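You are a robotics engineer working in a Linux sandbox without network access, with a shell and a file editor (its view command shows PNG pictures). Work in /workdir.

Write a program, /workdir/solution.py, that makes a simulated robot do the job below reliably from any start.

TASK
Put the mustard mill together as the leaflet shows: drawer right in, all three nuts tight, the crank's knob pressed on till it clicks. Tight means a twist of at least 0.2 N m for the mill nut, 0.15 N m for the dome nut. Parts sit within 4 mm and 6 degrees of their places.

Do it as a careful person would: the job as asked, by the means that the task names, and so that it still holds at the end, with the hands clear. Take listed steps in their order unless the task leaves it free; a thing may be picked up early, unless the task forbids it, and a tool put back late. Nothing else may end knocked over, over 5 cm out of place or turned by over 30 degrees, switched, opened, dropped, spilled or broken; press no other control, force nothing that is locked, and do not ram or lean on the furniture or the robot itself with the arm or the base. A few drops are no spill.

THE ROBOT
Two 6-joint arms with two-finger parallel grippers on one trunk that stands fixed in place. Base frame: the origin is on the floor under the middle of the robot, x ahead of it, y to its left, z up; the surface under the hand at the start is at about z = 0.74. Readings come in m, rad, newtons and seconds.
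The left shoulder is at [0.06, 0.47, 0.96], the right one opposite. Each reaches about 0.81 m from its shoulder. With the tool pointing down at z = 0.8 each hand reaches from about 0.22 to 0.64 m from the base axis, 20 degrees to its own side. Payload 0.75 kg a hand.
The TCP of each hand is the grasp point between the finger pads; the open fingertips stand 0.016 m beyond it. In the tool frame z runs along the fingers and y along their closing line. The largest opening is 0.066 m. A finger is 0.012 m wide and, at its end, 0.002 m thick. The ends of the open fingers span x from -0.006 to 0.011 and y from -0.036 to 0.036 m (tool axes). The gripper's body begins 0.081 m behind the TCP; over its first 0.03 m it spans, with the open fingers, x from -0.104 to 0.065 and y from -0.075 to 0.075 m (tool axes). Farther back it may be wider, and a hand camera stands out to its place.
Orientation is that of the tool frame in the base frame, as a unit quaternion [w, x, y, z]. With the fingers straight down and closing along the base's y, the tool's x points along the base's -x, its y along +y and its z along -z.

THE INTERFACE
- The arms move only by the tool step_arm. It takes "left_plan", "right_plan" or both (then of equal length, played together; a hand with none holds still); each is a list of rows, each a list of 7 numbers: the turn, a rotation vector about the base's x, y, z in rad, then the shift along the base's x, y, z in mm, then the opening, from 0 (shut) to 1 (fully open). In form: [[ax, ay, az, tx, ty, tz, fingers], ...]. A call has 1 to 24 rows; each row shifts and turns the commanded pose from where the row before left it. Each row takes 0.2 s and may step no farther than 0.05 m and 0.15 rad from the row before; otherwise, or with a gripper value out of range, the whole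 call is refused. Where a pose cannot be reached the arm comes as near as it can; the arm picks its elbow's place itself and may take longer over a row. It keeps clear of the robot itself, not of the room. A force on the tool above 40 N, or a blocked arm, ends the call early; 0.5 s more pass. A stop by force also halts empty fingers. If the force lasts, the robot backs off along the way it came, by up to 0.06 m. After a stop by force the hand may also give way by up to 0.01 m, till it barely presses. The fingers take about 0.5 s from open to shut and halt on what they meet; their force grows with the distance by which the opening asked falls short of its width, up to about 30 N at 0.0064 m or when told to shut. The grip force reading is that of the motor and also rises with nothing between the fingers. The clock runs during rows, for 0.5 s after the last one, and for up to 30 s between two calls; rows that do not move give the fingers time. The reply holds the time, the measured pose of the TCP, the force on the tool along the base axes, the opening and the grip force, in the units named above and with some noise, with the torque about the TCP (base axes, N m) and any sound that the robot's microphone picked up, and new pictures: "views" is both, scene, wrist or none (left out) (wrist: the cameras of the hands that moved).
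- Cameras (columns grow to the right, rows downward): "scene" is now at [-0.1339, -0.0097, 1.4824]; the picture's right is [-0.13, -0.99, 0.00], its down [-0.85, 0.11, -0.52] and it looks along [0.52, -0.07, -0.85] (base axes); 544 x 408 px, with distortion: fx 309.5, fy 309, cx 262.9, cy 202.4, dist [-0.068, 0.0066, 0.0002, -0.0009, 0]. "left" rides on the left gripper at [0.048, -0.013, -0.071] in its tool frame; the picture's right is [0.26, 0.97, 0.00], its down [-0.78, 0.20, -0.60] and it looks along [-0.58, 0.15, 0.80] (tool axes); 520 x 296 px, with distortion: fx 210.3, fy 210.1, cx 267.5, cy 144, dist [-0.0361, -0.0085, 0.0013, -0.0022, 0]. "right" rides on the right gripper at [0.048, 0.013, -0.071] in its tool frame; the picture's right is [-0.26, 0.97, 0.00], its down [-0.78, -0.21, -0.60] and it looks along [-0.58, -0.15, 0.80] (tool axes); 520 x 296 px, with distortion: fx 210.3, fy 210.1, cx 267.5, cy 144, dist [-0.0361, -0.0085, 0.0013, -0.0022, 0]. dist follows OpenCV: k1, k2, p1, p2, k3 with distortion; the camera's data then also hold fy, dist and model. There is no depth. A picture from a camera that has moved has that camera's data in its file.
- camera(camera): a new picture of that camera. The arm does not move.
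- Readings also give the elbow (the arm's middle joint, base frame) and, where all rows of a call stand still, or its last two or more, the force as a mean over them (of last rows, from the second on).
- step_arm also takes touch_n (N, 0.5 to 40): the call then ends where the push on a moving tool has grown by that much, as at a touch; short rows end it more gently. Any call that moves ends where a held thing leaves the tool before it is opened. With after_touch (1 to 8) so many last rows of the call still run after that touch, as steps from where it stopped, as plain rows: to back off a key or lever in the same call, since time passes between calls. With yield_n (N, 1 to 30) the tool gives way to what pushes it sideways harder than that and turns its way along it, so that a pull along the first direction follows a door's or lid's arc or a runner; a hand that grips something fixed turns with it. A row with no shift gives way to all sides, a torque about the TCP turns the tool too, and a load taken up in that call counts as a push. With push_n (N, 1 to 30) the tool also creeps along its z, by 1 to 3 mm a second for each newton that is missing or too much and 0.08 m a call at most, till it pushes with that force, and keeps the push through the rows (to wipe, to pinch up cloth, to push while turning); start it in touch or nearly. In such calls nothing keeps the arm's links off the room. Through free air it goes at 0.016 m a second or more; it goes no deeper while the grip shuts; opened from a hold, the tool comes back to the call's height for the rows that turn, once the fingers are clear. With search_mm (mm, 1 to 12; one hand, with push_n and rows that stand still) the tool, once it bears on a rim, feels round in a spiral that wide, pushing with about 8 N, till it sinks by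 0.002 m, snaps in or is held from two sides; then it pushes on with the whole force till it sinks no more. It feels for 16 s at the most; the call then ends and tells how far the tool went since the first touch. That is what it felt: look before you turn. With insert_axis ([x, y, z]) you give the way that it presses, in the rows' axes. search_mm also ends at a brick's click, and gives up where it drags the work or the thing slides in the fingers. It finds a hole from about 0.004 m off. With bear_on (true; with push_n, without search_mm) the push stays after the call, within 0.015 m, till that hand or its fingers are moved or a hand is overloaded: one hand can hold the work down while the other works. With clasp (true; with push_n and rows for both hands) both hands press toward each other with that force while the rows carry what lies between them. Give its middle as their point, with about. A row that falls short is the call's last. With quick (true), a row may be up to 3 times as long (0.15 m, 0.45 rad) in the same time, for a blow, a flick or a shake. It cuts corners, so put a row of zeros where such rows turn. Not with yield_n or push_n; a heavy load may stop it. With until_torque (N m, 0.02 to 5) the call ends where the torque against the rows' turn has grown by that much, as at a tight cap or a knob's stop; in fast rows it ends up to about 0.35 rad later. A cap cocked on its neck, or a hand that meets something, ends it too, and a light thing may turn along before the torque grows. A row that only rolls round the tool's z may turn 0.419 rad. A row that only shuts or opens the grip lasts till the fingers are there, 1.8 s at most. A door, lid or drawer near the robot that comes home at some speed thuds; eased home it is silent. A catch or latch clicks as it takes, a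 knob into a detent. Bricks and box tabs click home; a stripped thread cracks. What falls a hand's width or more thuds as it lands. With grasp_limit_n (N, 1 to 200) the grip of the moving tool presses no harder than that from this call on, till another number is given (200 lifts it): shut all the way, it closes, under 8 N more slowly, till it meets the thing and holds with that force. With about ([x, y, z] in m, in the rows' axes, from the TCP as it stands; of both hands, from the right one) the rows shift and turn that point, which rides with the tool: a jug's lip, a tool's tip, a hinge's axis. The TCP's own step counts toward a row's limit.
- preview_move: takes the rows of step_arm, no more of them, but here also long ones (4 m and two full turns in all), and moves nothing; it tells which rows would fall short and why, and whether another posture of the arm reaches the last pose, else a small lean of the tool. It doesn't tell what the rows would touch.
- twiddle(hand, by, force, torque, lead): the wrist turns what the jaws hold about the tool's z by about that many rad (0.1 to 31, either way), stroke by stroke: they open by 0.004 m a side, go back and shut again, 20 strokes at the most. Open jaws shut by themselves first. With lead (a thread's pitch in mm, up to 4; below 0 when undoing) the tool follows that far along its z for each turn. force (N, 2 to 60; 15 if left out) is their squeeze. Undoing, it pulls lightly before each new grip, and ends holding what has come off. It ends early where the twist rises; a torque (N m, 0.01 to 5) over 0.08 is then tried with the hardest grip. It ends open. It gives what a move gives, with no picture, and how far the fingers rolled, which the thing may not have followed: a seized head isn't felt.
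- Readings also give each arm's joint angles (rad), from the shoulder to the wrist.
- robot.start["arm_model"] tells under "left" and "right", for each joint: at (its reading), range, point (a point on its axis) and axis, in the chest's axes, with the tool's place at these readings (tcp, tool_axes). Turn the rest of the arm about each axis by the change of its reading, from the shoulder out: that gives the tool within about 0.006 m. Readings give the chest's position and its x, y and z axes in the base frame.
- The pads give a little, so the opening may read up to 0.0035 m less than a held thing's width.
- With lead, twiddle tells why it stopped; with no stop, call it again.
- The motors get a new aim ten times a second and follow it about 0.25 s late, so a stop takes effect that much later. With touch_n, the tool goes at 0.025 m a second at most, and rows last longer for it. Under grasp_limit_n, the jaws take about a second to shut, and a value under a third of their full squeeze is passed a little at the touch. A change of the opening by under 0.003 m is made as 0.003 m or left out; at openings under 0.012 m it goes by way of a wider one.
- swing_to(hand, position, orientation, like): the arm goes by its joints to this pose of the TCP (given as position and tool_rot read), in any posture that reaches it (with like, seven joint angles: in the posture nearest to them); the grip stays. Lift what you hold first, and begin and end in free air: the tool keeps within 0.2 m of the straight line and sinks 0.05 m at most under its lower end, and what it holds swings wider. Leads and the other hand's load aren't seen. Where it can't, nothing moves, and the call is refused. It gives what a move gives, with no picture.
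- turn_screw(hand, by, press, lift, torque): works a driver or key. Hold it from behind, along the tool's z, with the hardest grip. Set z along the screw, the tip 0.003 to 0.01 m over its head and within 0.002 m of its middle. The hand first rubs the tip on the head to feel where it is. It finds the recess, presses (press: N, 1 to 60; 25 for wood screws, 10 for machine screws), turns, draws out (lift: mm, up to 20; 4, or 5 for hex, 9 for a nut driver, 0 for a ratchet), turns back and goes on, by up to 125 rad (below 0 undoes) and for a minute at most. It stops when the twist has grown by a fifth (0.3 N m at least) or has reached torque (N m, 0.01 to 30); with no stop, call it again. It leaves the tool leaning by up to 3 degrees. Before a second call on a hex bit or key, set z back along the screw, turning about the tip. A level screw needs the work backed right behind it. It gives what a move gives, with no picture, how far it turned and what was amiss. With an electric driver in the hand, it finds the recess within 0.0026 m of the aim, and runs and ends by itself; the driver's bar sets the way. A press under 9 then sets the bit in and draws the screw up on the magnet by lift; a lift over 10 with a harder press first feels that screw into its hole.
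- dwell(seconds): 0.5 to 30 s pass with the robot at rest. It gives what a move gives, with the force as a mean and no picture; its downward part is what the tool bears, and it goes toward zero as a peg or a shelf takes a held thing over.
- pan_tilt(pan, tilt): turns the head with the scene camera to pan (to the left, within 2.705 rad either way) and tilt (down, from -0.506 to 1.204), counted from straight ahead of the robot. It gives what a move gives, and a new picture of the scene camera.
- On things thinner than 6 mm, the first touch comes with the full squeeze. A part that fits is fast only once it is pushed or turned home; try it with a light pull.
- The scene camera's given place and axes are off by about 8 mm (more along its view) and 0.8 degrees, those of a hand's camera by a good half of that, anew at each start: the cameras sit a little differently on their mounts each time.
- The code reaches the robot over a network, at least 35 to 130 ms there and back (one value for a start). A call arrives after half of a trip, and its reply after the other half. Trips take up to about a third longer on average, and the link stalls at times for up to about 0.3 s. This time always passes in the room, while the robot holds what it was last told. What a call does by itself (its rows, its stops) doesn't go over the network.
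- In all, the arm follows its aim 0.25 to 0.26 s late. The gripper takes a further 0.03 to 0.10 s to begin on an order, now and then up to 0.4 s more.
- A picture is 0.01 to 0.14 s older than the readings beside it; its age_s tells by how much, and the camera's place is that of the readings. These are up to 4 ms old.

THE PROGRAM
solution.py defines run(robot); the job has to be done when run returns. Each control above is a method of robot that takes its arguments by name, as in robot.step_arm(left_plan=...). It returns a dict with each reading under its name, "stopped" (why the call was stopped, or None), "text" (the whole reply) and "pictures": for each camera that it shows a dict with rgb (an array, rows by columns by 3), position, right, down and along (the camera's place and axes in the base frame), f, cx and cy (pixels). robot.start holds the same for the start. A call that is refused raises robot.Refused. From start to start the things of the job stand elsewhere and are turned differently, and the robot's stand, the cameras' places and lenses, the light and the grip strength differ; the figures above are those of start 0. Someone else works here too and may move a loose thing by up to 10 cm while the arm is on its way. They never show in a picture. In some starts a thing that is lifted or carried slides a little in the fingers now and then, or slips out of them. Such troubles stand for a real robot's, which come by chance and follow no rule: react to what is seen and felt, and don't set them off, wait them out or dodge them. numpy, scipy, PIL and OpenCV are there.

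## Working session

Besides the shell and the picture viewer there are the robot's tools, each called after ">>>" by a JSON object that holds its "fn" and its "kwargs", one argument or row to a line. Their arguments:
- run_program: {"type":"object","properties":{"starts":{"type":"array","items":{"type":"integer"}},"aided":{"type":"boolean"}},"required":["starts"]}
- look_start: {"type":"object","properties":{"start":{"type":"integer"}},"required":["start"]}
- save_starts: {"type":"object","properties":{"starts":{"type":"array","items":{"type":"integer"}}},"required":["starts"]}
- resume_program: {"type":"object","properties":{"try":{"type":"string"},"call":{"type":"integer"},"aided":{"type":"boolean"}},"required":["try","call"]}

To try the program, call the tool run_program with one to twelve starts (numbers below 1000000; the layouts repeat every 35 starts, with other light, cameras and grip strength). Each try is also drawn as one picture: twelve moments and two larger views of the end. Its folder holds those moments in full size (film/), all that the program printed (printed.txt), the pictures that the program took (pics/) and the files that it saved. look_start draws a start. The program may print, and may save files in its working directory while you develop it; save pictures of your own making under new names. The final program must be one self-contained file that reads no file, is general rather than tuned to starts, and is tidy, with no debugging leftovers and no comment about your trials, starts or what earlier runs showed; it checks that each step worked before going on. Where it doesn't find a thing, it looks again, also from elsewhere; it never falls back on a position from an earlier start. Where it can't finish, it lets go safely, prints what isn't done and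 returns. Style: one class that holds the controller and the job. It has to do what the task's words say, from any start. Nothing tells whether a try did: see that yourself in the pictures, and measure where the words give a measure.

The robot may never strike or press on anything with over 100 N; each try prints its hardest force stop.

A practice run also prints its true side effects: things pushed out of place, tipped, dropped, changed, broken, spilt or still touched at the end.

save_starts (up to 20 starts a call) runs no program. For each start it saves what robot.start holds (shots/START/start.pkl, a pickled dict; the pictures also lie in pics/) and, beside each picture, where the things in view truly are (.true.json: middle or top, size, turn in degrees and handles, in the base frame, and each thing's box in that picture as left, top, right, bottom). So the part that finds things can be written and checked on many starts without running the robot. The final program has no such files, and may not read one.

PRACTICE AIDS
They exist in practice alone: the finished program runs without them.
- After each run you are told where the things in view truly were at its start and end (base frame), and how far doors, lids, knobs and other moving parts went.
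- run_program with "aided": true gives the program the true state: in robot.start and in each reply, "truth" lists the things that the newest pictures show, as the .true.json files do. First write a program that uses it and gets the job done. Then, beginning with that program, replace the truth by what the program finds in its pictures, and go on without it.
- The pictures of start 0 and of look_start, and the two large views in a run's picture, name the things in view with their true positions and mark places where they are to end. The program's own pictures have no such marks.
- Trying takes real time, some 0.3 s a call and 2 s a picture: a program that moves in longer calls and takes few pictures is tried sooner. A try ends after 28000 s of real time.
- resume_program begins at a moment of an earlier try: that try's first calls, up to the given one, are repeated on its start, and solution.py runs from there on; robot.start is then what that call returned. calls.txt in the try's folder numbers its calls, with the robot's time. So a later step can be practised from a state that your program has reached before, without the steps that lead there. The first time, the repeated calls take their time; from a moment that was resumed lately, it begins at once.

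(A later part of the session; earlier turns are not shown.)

```bash
cd /workdir && ls && wc -l src/*.py && cat src/a_geom.py && cat src/d_parts.py
```

```text
body_items.pkl
body_items2.pkl
dev.py
e3.py
e4.py
e5.py
e6.py
e7.py
fits.py
lg.sh
m_body.py
mk.sh
mont.py
old
part_items.pkl
pics
plot.py
runs
shots
solution.py
src
start0
t1.py
t_ba.py
t_c2.py
t_k.py
t_m.py
t_o.py
t_p.py
t_plan.py
t_r.py
tab.py
x_dev.py
zoom.py
  338 src/a_geom.py
  129 src/b_fit.py
   44 src/c0_hand.py
   96 src/d_arm.py
  135 src/d_parts.py
  156 src/e_belief.py
  124 src/f_motion.py
  169 src/g_handle.py
 1191 total
"""Puts the mustard mill together.

Lengths are in mm, angles in degrees unless a name says otherwise, poses are 4x4 matrices.
The hand cameras are located by fitting edge models of the mill and its parts to their pictures,
so that each part is steered onto its seat by what the camera sees, not by the joint readings.
"""
import functools
import itertools
from collections import namedtuple
from types import SimpleNamespace

import cv2
import numpy as np
from scipy import ndimage
from scipy.optimize import least_squares
from scipy.spatial import ConvexHull, cKDTree
from scipy.spatial.transform import Rotation

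# ---------------------------------------------------------------- poses

X, Y, Z = np.eye(3)


def unit(v):
    v = np.asarray(v, float)
    return v / np.maximum(np.linalg.norm(v, axis=-1, keepdims=True), 1e-12)


def turn(axis, degrees):
    return cv2.Rodrigues(unit(axis) * np.radians(degrees))[0]


def turn_of(vector):
    return cv2.Rodrigues(np.array(vector, float))[0]


def vector_of(rotation):
    """Rotation vector in rad."""
    return Rotation.from_matrix(rotation).as_rotvec()


def turn_between(a, b):
    """The shortest rotation that takes direction a to direction b."""
    a, b = unit(a), unit(b)
    cross = np.cross(a, b)
    if np.linalg.norm(cross) < 1e-9:
        return np.eye(3) if a @ b > 0 else turn(np.cross(a, X if abs(a[0]) < 0.9 else Y), 180)
    return turn_of(unit(cross) * np.arctan2(np.linalg.norm(cross), a @ b))


def angle_between(a, b):
    return np.degrees(np.arccos(np.clip(unit(a) @ unit(b), -1, 1)))


def pose(place=(0, 0, 0), rotation=None):
    m = np.eye(4)
    m[:3, 3] = place
    if rotation is not None:
        m[:3, :3] = rotation
    return m


def inverse(m):
    return pose(-m[:3, :3].T @ m[:3, 3], m[:3, :3].T)


def apply(m, points):
    return np.asarray(points, float) @ m[:3, :3].T + m[:3, 3]


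def turned_about(point, rotation):
    return pose(np.asarray(point) - rotation @ point, rotation)


def screw(vector):
    k = np.cross(np.eye(3), vector)
    return np.eye(3) + k / 2 + k @ k / 6 + k @ k @ k / 24


def pose_of(motion):
    """The pose that a small motion (three turns in rad, three shifts) leads to."""
    return pose(screw(motion[:3]) @ motion[3:], turn_of(motion[:3]))


def motion_of(m):
    vector = vector_of(m[:3, :3])
    return np.concatenate([vector, np.linalg.solve(screw(vector), m[:3, 3])])


def adjoint(frame):
    """Carries small motions out of a frame."""
    carry = np.zeros((6, 6))
    carry[:3, :3] = carry[3:, 3:] = frame[:3, :3]
    carry[3:, :3] = np.cross(frame[:3, 3], frame[:3, :3].T).T
    return carry


def doubt_of(frame, turns, shifts):
    """Covariance of a small motion, from spreads about and along the axes of a frame."""
    root = adjoint(frame) * np.concatenate([np.radians(turns) * np.ones(3), shifts * np.ones(3)])
    return root @ root.T


def apart(a, b):
    """The distance and the angle between two poses."""
    return np.linalg.norm(a[:3, 3] - b[:3, 3]), np.degrees(np.linalg.norm(vector_of(a[:3, :3] @ b[:3, :3].T)))


def between(a, b, share):
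    rotation = turn_of(share * vector_of(b[:3, :3] @ a[:3, :3].T)) @ a[:3, :3]
    return pose(a[:3, 3] + share * (b[:3, 3] - a[:3, 3]), rotation)


def heading(v):
    return np.degrees(np.arctan2(v[1], v[0]))


def level(degrees):
    return np.array([np.cos(np.radians(degrees)), np.sin(np.radians(degrees)), 0.0])


def wrap(degrees, period=360.0):
    return (degrees + period / 2) % period - period / 2


# ---------------------------------------------------------------- shapes

# points and tangents sample the edges. An edge with the normals of its two faces shows only as an outline.
# flanks are turned surfaces, whose outline depends on the view; blocks (convex) and lathes are the solids.
Shape = namedtuple('Shape', 'points tangents faces weights flanks blocks lathes')
NOTHING = Shape(np.zeros((0, 3)), np.zeros((0, 3)), np.zeros((0, 2, 3)), np.zeros(0), [], [], [])
SPACING = 2.0


def edges(points, tangents, weight):
    return Shape(points, tangents, np.zeros((len(points), 2, 3)), np.full(len(points), float(weight)), [], [], [])


def join(*shapes):
    shapes = (NOTHING, *shapes)
    return Shape(*(np.concatenate([s[i] for s in shapes]) for i in range(4)),
                 *(sum((s[i] for s in shapes), []) for i in range(4, 7)))


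def bare(shape):
    """The solids of a shape without its edges."""
    return NOTHING._replace(blocks=shape.blocks, lathes=shape.lathes)


def moved(shape, m):
    back, rotation = inverse(m), m[:3, :3].T
    blocks = [(planes @ back, colour, [(apply(m, c), a @ rotation, r) for c, a, r in bores])
              for planes, colour, bores in shape.blocks]
    flanks, lathes = ([(m @ frame, *rest) for frame, *rest in items] for items in (shape.flanks, shape.lathes))
    return Shape(apply(m, shape.points), shape.tangents @ rotation, shape.faces @ rotation, shape.weights,
                 flanks, blocks, lathes)


def line(a, b, weight=1.0, spacing=SPACING):
    a, b = np.array(a, float), np.array(b, float)
    n = max(1, int(np.linalg.norm(b - a) / spacing + 0.013))
    share = (np.arange(n)[:, None] + 1.0) / (n + 1)
    return edges(a + share * (b - a), np.tile(unit(b - a), (n, 1)), weight)


def outline(corners, z, weight=1.0, spacing=SPACING):
    return join(*(line((*a, z), (*b, z), weight, spacing) for a, b in zip(corners, np.roll(corners, -1, 0))))


def circle(radius, z, at=(0, 0), weight=1.0):
    n = max(14, int(2 * np.pi * radius / SPACING + 0.013))
    a = (np.arange(n) + 0.5) * 2 * np.pi / n
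    ring = np.stack([np.cos(a), np.sin(a), 0 * a], 1)
    return edges(ring * radius + (*at, z), np.cross(Z, ring), weight)


def block(corners, colour, bores=()):
    """The convex solid around the corners, less the bores (x, y, radius) along z; it has no edges."""
    planes = np.unique(np.round(ConvexHull(corners).equations, 6), axis=0)
    holes = [(np.array([x, y, 0.0]), Z, r) for x, y, r in bores]
    return NOTHING._replace(blocks=[(planes, colour, holes)])


def prism(corners, z0, z1, colour, weight=1.0, spacing=SPACING, bores=()):
    solid = block([(*c, z) for c in corners for z in (z0, z1)], colour, bores)
    if not weight:
        return solid
    uprights = [line((*c, z0), (*c, z1), weight, spacing) for c in corners]
    return join(solid, outline(corners, z0, weight, spacing), outline(corners, z1, weight, spacing), *uprights)


def rectangle(x0, x1, y0, y1):
    return [(x0, y0), (x1, y0), (x1, y1), (x0, y1)]


def box(x0, x1, y0, y1, z0, z1, colour, weight=1.0, spacing=SPACING, bores=()):
    return prism(rectangle(x0, x1, y0, y1), z0, z1, colour, weight, spacing, bores)


def lathe(profile, colour, at=(0, 0), weight=1.0):
    """A turned solid about z. The profile's points are (radius, z, weight of the edge there; 0 for a smooth bend)."""
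    frame = pose((*at, 0))
    cuts = np.array([(*a[:2], *b[:2]) for a, b in zip(profile, profile[1:])], float)
    flanks = [(frame, *cut, weight) for cut in cuts if cut[3] - cut[1] > 1.2 and min(cut[0], cut[2]) > 0]
    circles = []
    for i, (r, z, sharp) in enumerate(profile):
        if r > 0 and sharp:
            circles.append(circle(r, z, at, sharp))
        elif r > 0 and 0 < i < len(cuts):
            rim = circle(r, z, at, weight)
            out = np.cross(rim.tangents, Z)
            faces = [(z1 - z0) * out + (r0 - r1) * Z for r0, z0, r1, z1 in cuts[i - 1:i + 1]]
            circles.append(rim._replace(faces=np.stack(faces, 1)))
    return join(NOTHING._replace(flanks=flanks, lathes=[(frame, cuts, colour)]), *circles)


def edges_seen_from(shape, eye):
    """The edge samples of a shape, with the outlines that its turned surfaces have for this eye."""
    shown = (shape.faces * (shape.points - eye)[:, None]).sum(2).prod(1) <= 0
    points, tangents, weights = [shape.points[shown]], [shape.tangents[shown]], [shape.weights[shown]]
    for frame, r0, z0, r1, z1, weight in shape.flanks:
        ex, ey, ez = (eye - frame[:3, 3]) @ frame[:3, :3]
        cosine = (r0 + (r1 - r0) * (ez - z0) / (z1 - z0)) / max(np.hypot(ex, ey), 1e-6)
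        if abs(cosine) > 0.97:
            continue
        n = max(1, int(np.hypot(r1 - r0, z1 - z0) / SPACING + 0.013))
        share = (np.arange(n)[:, None] + 0.5) / n
        for side in (-1, 1):
            a = np.arctan2(ey, ex) + side * np.arccos(cosine)
            low, high = apply(frame, [(r * np.cos(a), r * np.sin(a), z) for r, z in ((r0, z0), (r1, z1))])
            points.append(low + share * (high - low))
            tangents.append(np.tile(unit(high - low), (n, 1)))
            weights.append(np.full(n, weight))
    return np.concatenate(points), np.concatenate(tangents), np.concatenate(weights)


def skin(shape):
    """Points on a shape's edges and all over its turned surfaces."""
    points = [shape.points]
    for frame, cuts, _ in shape.lathes:
        for r0, z0, r1, z1 in cuts:
            n = int(np.hypot(r1 - r0, z1 - z0) / 4) + 1
            points += [apply(frame, circle(r0 + (r1 - r0) * i / n, z0 + (z1 - z0) * i / n).points[::2]) for i in range(n)]
    return np.concatenate(points)


def gap(shape, points):
    """How far the points at least stay from a shape's blocks; negative inside."""
    return min((planes[:, :3] @ points.T + planes[:, 3:]).max(0).min(initial=999.0) for planes, _, _ in shape.blocks)


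def cast(shape, eye, rays):
    """Depth, in ray lengths, and colour of what each ray from the eye meets first."""
    depth, colours = np.full(len(rays), np.inf), np.full(len(rays), -1)
    with np.errstate(divide='ignore', invalid='ignore'):
        for planes, colour, bores in shape.blocks:
            slope = rays @ planes[:, :3].T
            t = -(planes[:, :3] @ eye + planes[:, 3]) / slope
            near = np.where(slope < 0, t, -np.inf).max(1)
            far = np.where(slope >= 0, t, np.inf).min(1)
            for centre, axis, radius in bores:
                e, d = np.cross(eye - centre, axis), np.cross(rays, axis)
                a, b, c = (d * d).sum(1), d @ e, e @ e - radius ** 2
                inside = a * near ** 2 + 2 * b * near + c < 0
                near = np.where(inside, (np.sqrt(b * b - a * c) - b) / a, near)
            hit = (near < far) & (near > 0) & (near < depth)
            depth[hit], colours[hit] = near[hit], colour
        for frame, cuts, colour in shape.lathes:
            e, d = (eye - frame[:3, 3]) @ frame[:3, :3], rays @ frame[:3, :3]
            middle = Z * (cuts[:, 1].min() + cuts[:, 3].max()) / 2
            size = np.hypot(cuts[:, [0, 2]], cuts[:, [1, 3]] - middle[2]).max() + 0.1
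            close = np.flatnonzero((e - middle) @ (e - middle) - (d @ (e - middle)) ** 2 / (d * d).sum(1) < size ** 2)
            if not len(close):
                continue
            dx, dy, dz = d[close].T[:, :, None]
            r0, z0, r1, z1 = cuts.T
            flat = np.abs(z1 - z0) < 1e-6
            k = (r1 - r0) / np.where(flat, 1, z1 - z0)
            r = r0 + k * (e[2] - z0)
            a = dx * dx + dy * dy - (k * dz) ** 2
            b = e[0] * dx + e[1] * dy - r * k * dz
            root = np.sqrt(b * b - a * (e[0] ** 2 + e[1] ** 2 - r * r))
            t = (z0 - e[2]) / dz
            out = np.hypot(e[0] + t * dx, e[1] + t * dy)
            best = np.where(flat & ((out - r0) * (out - r1) <= 0) & (t > 0), t, np.inf)
            for t in ((-b - root) / a, (-b + root) / a):
                z = e[2] + t * dz
                best = np.minimum(best, np.where(~flat & ((z - z0) * (z - z1) <= 0) & (t > 0), t, np.inf))
            best = best.min(1)
            hit = best < depth[close]
            depth[close[hit]], colours[close[hit]] = best[hit], colour
    return depth, colours


# ---------------------------------------------------------------- pictures

# lens is (fx, fy, cx, cy, k1, k2, p1, p2); given is the camera's pose as the robot reckons it
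Picture = namedtuple('Picture', 'rgb tone lens given')


def picture_of(data):
    rgb = np.asarray(data['rgb'], np.float32)
    lens = (data['f'], data.get('fy', data['f']), data['cx'], data['cy'], *np.asarray(data.get('dist', np.zeros(4)))[:4])
    axes = Rotation.from_matrix(np.array([data['right'], data['down'], data['along']]).T).as_matrix()
    tone = cv2.GaussianBlur(np.log(rgb + 40.0), (0, 0), 0.6)
    return Picture(rgb, tone, lens, pose(np.asarray(data['position']) * 1000, axes))


def project(lens, points):
    """Pixels of points given in the camera's frame; far outside the picture for those out of view."""
    fx, fy, cx, cy, k1, k2, p1, p2 = lens
    z = np.maximum(points[..., 2], 1e-3)
    x, y = points[..., 0] / z, points[..., 1] / z
    rr = np.minimum(x * x + y * y, 2.9)
    bend = 1 + k1 * rr + k2 * rr * rr
    return np.stack([cx + fx * (x * bend + 2 * p1 * x * y + p2 * (rr + 2 * x * x)),
                     cy + fy * (y * bend + 2 * p2 * x * y + p1 * (rr + 2 * y * y))], -1)


def rays_of(lens, pixels):
    """Rays of unit depth, in the camera's frame."""
    pixels = np.asarray(pixels, float)
    rays = np.concatenate([(pixels - lens[2:4]) / lens[:2], np.ones(pixels.shape[:-1] + (1,))], -1)
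    for _ in range(12):
        rays[..., :2] += (pixels - project(lens, rays)) / lens[:2]
    return rays


def sample(image, pixels):
    flat = pixels.reshape(-1, 2).astype(np.float32)
    grid = np.resize(flat, (-(-len(flat) // 512), 512, 2))
    values = cv2.remap(image, grid, None, cv2.INTER_LINEAR, borderMode=cv2.BORDER_REPLICATE)
    return values.reshape((-1,) + image.shape[2:])[:len(flat)].reshape(pixels.shape[:-1] + image.shape[2:])


def in_frame(picture, pixels, margin=2):
    rows, columns = picture.rgb.shape[:2]
    return ((pixels >= margin) & (pixels <= (columns - 1 - margin, rows - 1 - margin))).all(-1)


# ---------------------------------------------------------------- the mill and its parts

# The mill's frame lies on the board under the mill's axis, with x away from the drawer's side and z up.
# A part's frame lies in the middle of its foot; the drawer's on its panel's back, with x into the mill.
BOARD, TABLE_TOP = (-225, 85, -380, 380), -8.0
SOLE, FRONT, RECESS, TOP, STUD_Y, STUD_TOP = 8.0, -50.4, 56.3, 64.2, 55.0, 145.3
CONE_Z, BRIDGE_Z, NUT_Z = RECESS - 6, TOP + 57.6, TOP + 67.2
SHOULDER, HEX_TOP, SHAFT_TOP, CRANK_ARM, PIN_TOP = 100.3, 111.0, 122.5, 78.5, 26.3


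def mill_body():
    parts = [box(-118.3, 62, -78, 78, 0, SOLE, IRON, spacing=4),
             box(FRONT, 53, -70.3, 70.3, 48, TOP, WALNUT, spacing=3, bores=[(0, 0, 28.1)]),
             box(-35, 35, -35, 35, 48, RECESS, WALNUT, 0), circle(28.1, TOP), circle(28.5, RECESS, weight=0.5),
             circle(4, RECESS), moved(outline(rectangle(48.4, 62.4, -36, 36), 0), pose((FRONT - 0.3, 0, 0), turn(Y, -90)))]
    for side in (1, -1):
        wall = np.array([(-50, 68), (-50, 32), (-45, 29.3), (50.6, 29.3), (50.6, 68)]) * (1, side)
        stud = [(4, TOP, 0.5), (4, STUD_TOP - 1, 0), (3, STUD_TOP, 0.7), (0, STUD_TOP, 0)]
        parts += [prism(wall, SOLE, 48, WALNUT, 0.5, spacing=3), lathe(stud, STEEL, at=(0, side * STUD_Y))]
    return join(*parts)


def board():
    """The work board on the table, with the rests and pegs that the parts come on."""
    rests = [box(x0, x1, y - 4, y + 4, 0, 7, WHITE, 0.01, spacing=4)
             for x0, x1, y in ((-70, -30, 260), (-70, -30, 320), (-160, -122, 262), (-160, -122, 311))]
    pegs = [lathe([(r, 0, 0), (r, h, 0), (0, h, 0)], WHITE, at, 0.01)
            for r, h, at in ((21, 10, (-60, -150)), (4, 16, (30, -235)), (4, 16, (30, -295)))]
    return join(*rests, *pegs)


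def drawer():
    w, length, h = 27.5, 85, 32
    walls = [box(*span, BEECH, 0) for span in ((0, length, -w, 3.5 - w, 0, h), (0, length, w - 3.5, w, 0, h), (0, 4.4, -w, w, 0, h),
                                               (length - 3.5, length, -w, w, 0, h), (0, length, -w, w, 0, 4))]
    rims = [outline(rectangle(0, length, -w, w), z) for z in (0, h)] + [outline(rectangle(4.4, length - 3.5, 3.5 - w, w - 3.5), h)]
    knob = lathe([(4.5, 0, 0.5), (4.5, 9, 0), (8.1, 10, 1), (8.1, 20.5, 0), (6.1, 22.5, 1), (0, 22.5, 0)], BRASS)
    return join(*walls, *rims, *(line((length, y, 0), (length, y, h)) for y in (-w, w)),
                box(-8.3, 0, -35, 35, 0, 35.6, BEECH), moved(knob, pose((-8.3, 0, 19), turn(Y, -90))))


def cone():
    burr = [(0, 0, 0), (3, 0, 0), (3, 6, 0), (17.5, 6, 1), (18, 6.7, 0), (9.7, 31, 1), (0, 31, 0)]
    shaft = [(7, 31, 1), (7, SHOULDER, 1), (5.5, SHOULDER, 0), (5.5, HEX_TOP, 0.5), (3, HEX_TOP, 0), (3, SHAFT_TOP - 0.7, 0),
             (2.4, SHAFT_TOP, 1), (0, SHAFT_TOP, 0)]
    return join(lathe(burr, GREY), lathe(shaft, STEEL))


def bridge():
    holes = [(0, 0, 7.8), (0, STUD_Y, 4.5), (0, -STUD_Y, 4.5)]
    return join(box(-13, 13, -68.5, 68.5, 0, 9.6, IRON, bores=holes), *(circle(r, z, (x, y)) for x, y, r in holes for z in (0, 9.6)))


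def crank():
    end = (CRANK_ARM, 0)
    return join(lathe([(5.6, 0, 0), (13.1, 0, 1), (13.1, 10, 1), (5.6, 10, 0.5), (5.6, 0, 0)], RED),
                lathe([(0, 0, 0), (10.8, 0, 1), (10.8, 10, 1), (0, 10, 0)], RED, end),
                lathe([(3.9, 10, 0.5), (3.9, PIN_TOP - 1, 0), (2.9, PIN_TOP, 1), (0, PIN_TOP, 0)], STEEL, end),
                box(11, CRANK_ARM - 7, -6.7, 6.7, 0, 10, RED, 0),
                *(line((13, y, z), (CRANK_ARM - 9, y, z)) for y in (-6.7, 6.7) for z in (0, 10)))


# tool: the tool's pose in the part's frame; width: the part's between the pads; cost: how poor a hold it is
Hold = namedtuple('Hold', 'tool width cost')
# twins: the motions that take the part into itself; rests: how it may lie on a flat top, turned any way
Kind = namedtuple('Kind', 'kg shape skin middle holds twins rests')
SPINS = [pose(rotation=turn(Z, a)) for a in range(0, 360, 15)]
SAME = [np.eye(4)]


def holds(point, width, leans, azimuths=(0,), rolls=(0,), tilt=np.eye(3), cost=0.0):
    return [Hold(pose(point, tilt @ aimed(azimuth, lean, roll)) @ pose(-PAD), width, cost + roll / 600 + abs(lean - 25) / 200)
            for lean in leans for azimuth in azimuths for roll in rolls]


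def kind(kg, shape, part_holds, twins, lying=False):
    points = skin(shape)
    middle = (points.min(0) + points.max(0)) / 2
    rests = [pose(-middle * (1, 1, 0))]
    if lying:
        rests.append(pose(Z * points[:, 0].max(), turn(Y, 90)) @ pose(-middle))
    return Kind(kg, shape, points, middle, part_holds, twins, rests)


UPRIGHT_LEANS, LYING_LEANS = (0, 15, 25, 35, 45), (50, 60, 70, 80, 90)
KINDS = {
    'drawer': kind(0.06, drawer(), holds((-24.5, 0, 19), 16.2, (0, 20, 30, 40)) + holds((25, 0, 24), 55, (0,), (0, 180), cost=3), SAME),
    'ring': kind(0.18, lathe([(19.5, 0, 1), (26.4, 0, 1), (27.2, 1, 0), (27.2, 23.2, 1), (25.8, 25.5, 0.5), (23, 25.5, 1), (19.5, 4, 1),
                        (19.5, 0, 0)], GREY), holds((0, 0, 20), 54.4, (0, 25, 35, 40, 45, 50)), SPINS),
    'cone': kind(0.2, cone(), holds((0, 0, 70), 14, UPRIGHT_LEANS) + holds((0, 0, 88), 14, UPRIGHT_LEANS, cost=0.5), SPINS),
    'hopper': kind(0.12, lathe([(27.8, 0, 0), (30.5, 0, 1), (30.5, 23.5, 0), (41.5, 49, 0), (40.9, 50.3, 0), (39.3, 50.3, 0.5),
                          (23, 19, 0.3), (23, 18, 0), (27.8, 18, 0), (27.8, 0, 0)], BRASS),
                   holds((-36.4, 0, 41), 3, (0, 15, 30), (90, -90), tilt=turn(Y, -25.5)), SPINS),
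    'pillar': kind(0.04, lathe([(4.4, 0, 1), (8.8, 0, 1), (8.8, 57.6, 1), (4.4, 57.6, 1), (4.4, 0, 0)], BLACK),
                   holds((0, 0, 50), 18, UPRIGHT_LEANS) + holds((-3.5, 0, 48), 18, LYING_LEANS, rolls=(0, 180), cost=1),
                   SPINS + [s @ pose(Z * 57.6, turn(X, 180)) for s in SPINS], lying=True),
    'bridge': kind(0.2, bridge(), holds((0, 0, 10), 26, (0, 20, 30, 40, 45, 50), (90,))
                   + holds((0, -27, 10), 26, (0, 20, 30, 40, 45, 50), (90,), cost=2), [np.eye(4), pose(rotation=turn(Z, 180))]),
    'mill nut': kind(0.04, lathe([(4.3, 0, 0.5), (10, 0, 1), (10, 3.2, 0), (12.5, 3.2, 0), (13.1, 3.9, 0), (13.1, 13, 0), (12.5, 13.7, 1),
                            (4.3, 13.7, 1), (4.3, 0, 0)], BRASS), holds((0, 0, 12.5), 26, UPRIGHT_LEANS), SPINS),
    'crank': kind(0.1, crank(), holds((0, 0, 11.5), 26.2, UPRIGHT_LEANS, (0, 45, -45, 135, -135, 180)), SAME),
    'dome nut': kind(0.06, lathe([(4, 0, 0), (13, 0, 1), (13, 12.8, 0), (11.6, 16, 0), (9.1, 17.9, 0), (0, 19, 0)], STEEL),
                     holds((0, 0, 12.5), 26, UPRIGHT_LEANS), SPINS),
    'knob': kind(0.02, lathe([(0, 16, 0), (4, 16, 0), (5, 0, 1), (11.4, 0, 1), (12.6, 1.9, 0), (12.6, 29.3, 0), (11.4, 31.8, 0),
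                        (8.5, 33.7, 0), (0, 34, 0)], WALNUT),
                 holds((0, 0, 21), 25.4, UPRIGHT_LEANS) + holds((0, 0, 19), 25.4, LYING_LEANS, rolls=(0, 180)), SPINS, lying=True),
}

# A part goes to one of its seats against the way; gates are the distances from the seat at which it can catch.
Step = namedtuple('Step', 'seats way gates')


def over_studs(z):
    return [pose((0, side * STUD_Y, z)) for side in (1, -1)]


STEPS = {
    'drawer': Step([pose((FRONT, 0, SOLE + 1.5))], -X, (85,)),
    'ring': Step([pose(RECESS * Z)], Z, (TOP - RECESS,)),
    'cone': Step([pose(CONE_Z * Z)], Z, (32, 6)),
    'hopper': Step([pose(TOP * Z)], Z, (108, 17.5)),
    'pillar': Step(over_studs(TOP), Z, (STUD_TOP - TOP,)),
    'bridge': Step([pose(BRIDGE_Z * Z)], Z, (51, 28.5, STUD_TOP - BRIDGE_Z)),
    'mill nut': Step(over_studs(NUT_Z), Z, (STUD_TOP - NUT_Z,)),
    'crank': Step([pose((0, 0, CONE_Z + SHOULDER), turn(Z, a)) for a in range(-180, 180, 15)], Z, (22, HEX_TOP - SHOULDER)),
    'dome nut': Step([pose((CONE_Z + SHOULDER + 10) * Z)], Z, (SHAFT_TOP - SHOULDER - 10,)),
    'knob': Step([pose((0, -CRANK_ARM, CONE_Z + SHOULDER + 10))], Z, (PIN_TOP - 10,)),
}
DECK = box(-400, 180, -700, 700, 0, 832, IRON, 0)  # the robot's own, in the base frame
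CONE_STAND = Step([pose((-60, -150, 4))], Z, (6,))
MILL, FIXTURES = mill_body(), board()
GROUND = join(box(*BOARD, -20, 0, WHITE, 0), box(-280, 400, -700, 700, -40, TABLE_TOP, TABLE, 0))
MILL_SKIN = np.concatenate([skin(MILL), skin(FIXTURES)])
```

```bash
cd /workdir && cat src/b_fit.py
```

```text
# ---------------------------------------------------------------- fitting shapes to pictures

WHITE, TABLE, WALNUT, BEECH, IRON, BLACK, GREY, BRASS, RED, STEEL, FINGER = range(11)
COLOURS = np.array([(195, 193, 186), (112, 68, 46), (135, 84, 48), (160, 122, 75), (50, 50, 51), (36, 36, 38),
                    (68, 68, 68), (148, 108, 22), (135, 38, 34), (130, 130, 130), (26, 25, 23)], float)
TONES = np.log(COLOURS + 40)

# view: the shape's pose in the camera's frame; doubt: its covariance; match: the share of edges that were found
Fit = namedtuple('Fit', 'view doubt match count')
Samples = namedtuple('Samples', 'points pixels normals weights contrast')


def visible_edges(picture, shape, around):
    """The edges of a shape that nothing hides, with the change of colour to expect across each."""
    points, tangents, weights = edges_seen_from(shape, np.zeros(3))
    pixels = project(picture.lens, points)
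    keep = in_frame(picture, pixels, 4) & (points[:, 2] > 15)
    points, tangents, weights, pixels = points[keep], tangents[keep], weights[keep], pixels[keep]
    step = project(picture.lens, points + 0.05 * tangents) - pixels
    length = np.linalg.norm(step, axis=1) * SPACING / 0.05
    normals = unit(step[:, ::-1] * (1, -1))
    world = join(shape, *around)
    rays = rays_of(picture.lens, np.concatenate([pixels - 0.7 * normals, pixels + 0.7 * normals]))
    depth, colour = (a.reshape(2, -1) for a in cast(world, np.zeros(3), rays))
    keep = (depth.max(0) > points[:, 2] * 0.988 - 0.5) & (colour != FINGER).all(0)
    keep &= (depth.min(0) < points[:, 2] * 1.04 + 4)
    plain = (colour[0] == colour[1]) | (colour < 0).any(0) | (colour == STEEL).any(0)
    contrast = np.where(plain[:, None], 0.0, TONES[colour[1]] - TONES[colour[0]])
    weights = weights * np.clip(length / 3, 0.05, 1.3)
    return Samples(points[keep], pixels[keep], normals[keep], weights[keep], contrast[keep])


def edge_strength(change, contrast):
    """How well changes of tone per pixel (samples x ... x 3) answer the contrast expected, from 0 to 1."""
    shape = (len(contrast),) + (1,) * (change.ndim - 2)
    size = np.linalg.norm(contrast, axis=1).reshape(shape)
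    along = (change * unit(contrast).reshape(shape + (3,))).sum(-1)
    full = np.sqrt((change * change).sum(-1))
    strength = np.where(size > 0.45, np.maximum(along, 0.2 * full), full)
    return strength, strength / (strength + 0.05 + 0.05 * size)


def edge_candidates(picture, samples, reach):
    """For each sample the offsets along its normal of the four strongest edges, and their worth."""
    offsets = np.arange(-reach - 1, reach + 1.01, 0.5)
    tangents = samples.normals[:, ::-1] * (1, -1)
    grid = samples.pixels[:, None] + offsets[:, None] * samples.normals[:, None]
    tones = sum(sample(picture.tone, grid + k * tangents[:, None]) for k in (-1.2, 0, 1.2)) / 3
    strength, worth = edge_strength(tones[:, 2:] - tones[:, :-2], samples.contrast)
    before, middle, after = strength[:, :-2], strength[:, 1:-1], strength[:, 2:]
    worth = np.where((middle > before) & (middle >= after) & (middle > 0.02), worth[:, 1:-1], 0)
    places = offsets[2:-2] + 0.25 * (before - after) / np.minimum(before - 2 * middle + after, -1e-6)
    best = np.argsort(-worth, 1)[:, :4]
    return np.take_along_axis(places, best, 1), np.take_along_axis(worth, best, 1)


def pixel_motion(lens, points):
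    """How the points' pixels move with a small motion of the shape: points x 2 x 6."""
    moves = [np.cross(axis, points) for axis in np.eye(3)] + [np.tile(axis, (len(points), 1)) for axis in np.eye(3)]
    pixels = project(lens, points)
    return np.stack([(project(lens, points + 1e-4 * m) - pixels) / 1e-4 for m in moves], -1)


def likely_motions(picture, samples, doubt, count):
    """Tries a lattice of motions within the doubt, and gives those that put most edges on edges."""
    pick = np.searchsorted(np.cumsum(samples.weights), np.linspace(0, samples.weights.sum(), 92)[1:-1])
    points, normals = samples.points[pick], samples.normals[pick]
    variances, axes = np.linalg.eigh(doubt)
    root = axes * np.sqrt(np.maximum(variances, 0))
    slopes = (pixel_motion(picture.lens, points) * normals[:, :, None]).sum(1) @ root
    variances, axes = np.linalg.eigh(slopes.T @ slopes / len(pick))
    spreads, step = np.sqrt(np.maximum(variances, 1e-9)), 1.2
    while np.prod(2 * (3 * spreads // step) + 1) > 7000:
        step *= 1.1
    lattice = np.stack(np.meshgrid(*[np.arange(-n, n + 1) for n in 3 * spreads // step]), -1).reshape(-1, 6) * step
    lattice = lattice[((lattice / spreads) ** 2).sum(1) < 11]
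    motions = lattice / spreads @ (root @ axes).T
    pixels = project(picture.lens, points + np.cross(motions[:, None, :3], points) + motions[:, None, 3:])
    tone, gap = cv2.GaussianBlur(picture.tone, (0, 0), 0.35 * step), 0.3 + 0.6 * step
    change = 0.4 * (sample(tone, pixels + gap * normals) - sample(tone, pixels - gap * normals))
    score = edge_strength(change.transpose(1, 0, 2), samples.contrast[pick])[1].mean(0)
    score -= 0.006 * ((lattice / spreads) ** 2).sum(1)
    chosen, least = [], score.max() - 0.1
    while len(chosen) < count and score.max() > least:
        chosen.append(score.argmax())
        score[np.linalg.norm(lattice - lattice[chosen[-1]], axis=1) < 1.5 + step] = -1
    return motions[chosen]


def settle(picture, shape, expected, doubt, view, around, rounds=((6, 2.4), (4, 1.4), (3, 0.8), (2, 0.6))):
    """Draws the shape's edges onto those in the picture, weighing that against where it was expected."""
    prior = np.linalg.inv(doubt)
    for reach, scatter in rounds:
        samples = visible_edges(picture, moved(shape, view), around)
        if len(samples.points) < 8:
            return Fit(expected, doubt, 0.0, 0)
        places, worth = edge_candidates(picture, samples, reach)
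        slopes = (pixel_motion(picture.lens, samples.points) * samples.normals[:, :, None]).sum(1)
        so_far, motion = motion_of(view @ inverse(expected)), np.zeros(6)
        for _ in range(4):
            misses = places - (slopes @ motion)[:, None]
            belief = worth ** 2 * np.exp(-0.5 * (misses / scatter) ** 2)
            belief /= belief.sum(1, keepdims=True) + 0.04
            trust = samples.weights * belief.sum(1) / (1.5 * scatter) ** 2
            wanted = (belief * places).sum(1) / np.maximum(belief.sum(1), 1e-9)
            knowledge = slopes.T @ (slopes * trust[:, None]) + prior
            motion = np.linalg.solve(knowledge, slopes.T @ (trust * wanted) - prior @ so_far)
        view = pose_of(motion) @ view
    found = (np.minimum(2 * worth, 1) * np.exp(-0.5 * (misses / 0.8) ** 2)).max(1)
    return Fit(view, np.linalg.inv(knowledge), np.average(found, weights=samples.weights), samples.weights.sum())


def surprise(view, expected, doubt):
    """The squared distance of a view from the one expected, in standard deviations."""
    motion = motion_of(view @ inverse(expected))
    return motion @ np.linalg.solve(doubt, motion)


def fit(picture, shape, expected, doubt, around=(), tries=3):
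    """Finds a shape near the view expected; around are shapes, in the camera's frame, that hide or back it."""
    samples = visible_edges(picture, moved(shape, expected), around)
    if len(samples.points) < 8:
        return Fit(expected, doubt, 0.0, 0)
    fits = [settle(picture, shape, expected, doubt, pose_of(motion) @ expected, around)
            for motion in likely_motions(picture, samples, doubt, tries)]
    return max(fits, key=lambda f: f.match * min(1, 1.5 * f.count / samples.weights.sum()) ** 0.5
               - 0.003 * surprise(f.view, expected, doubt))
```

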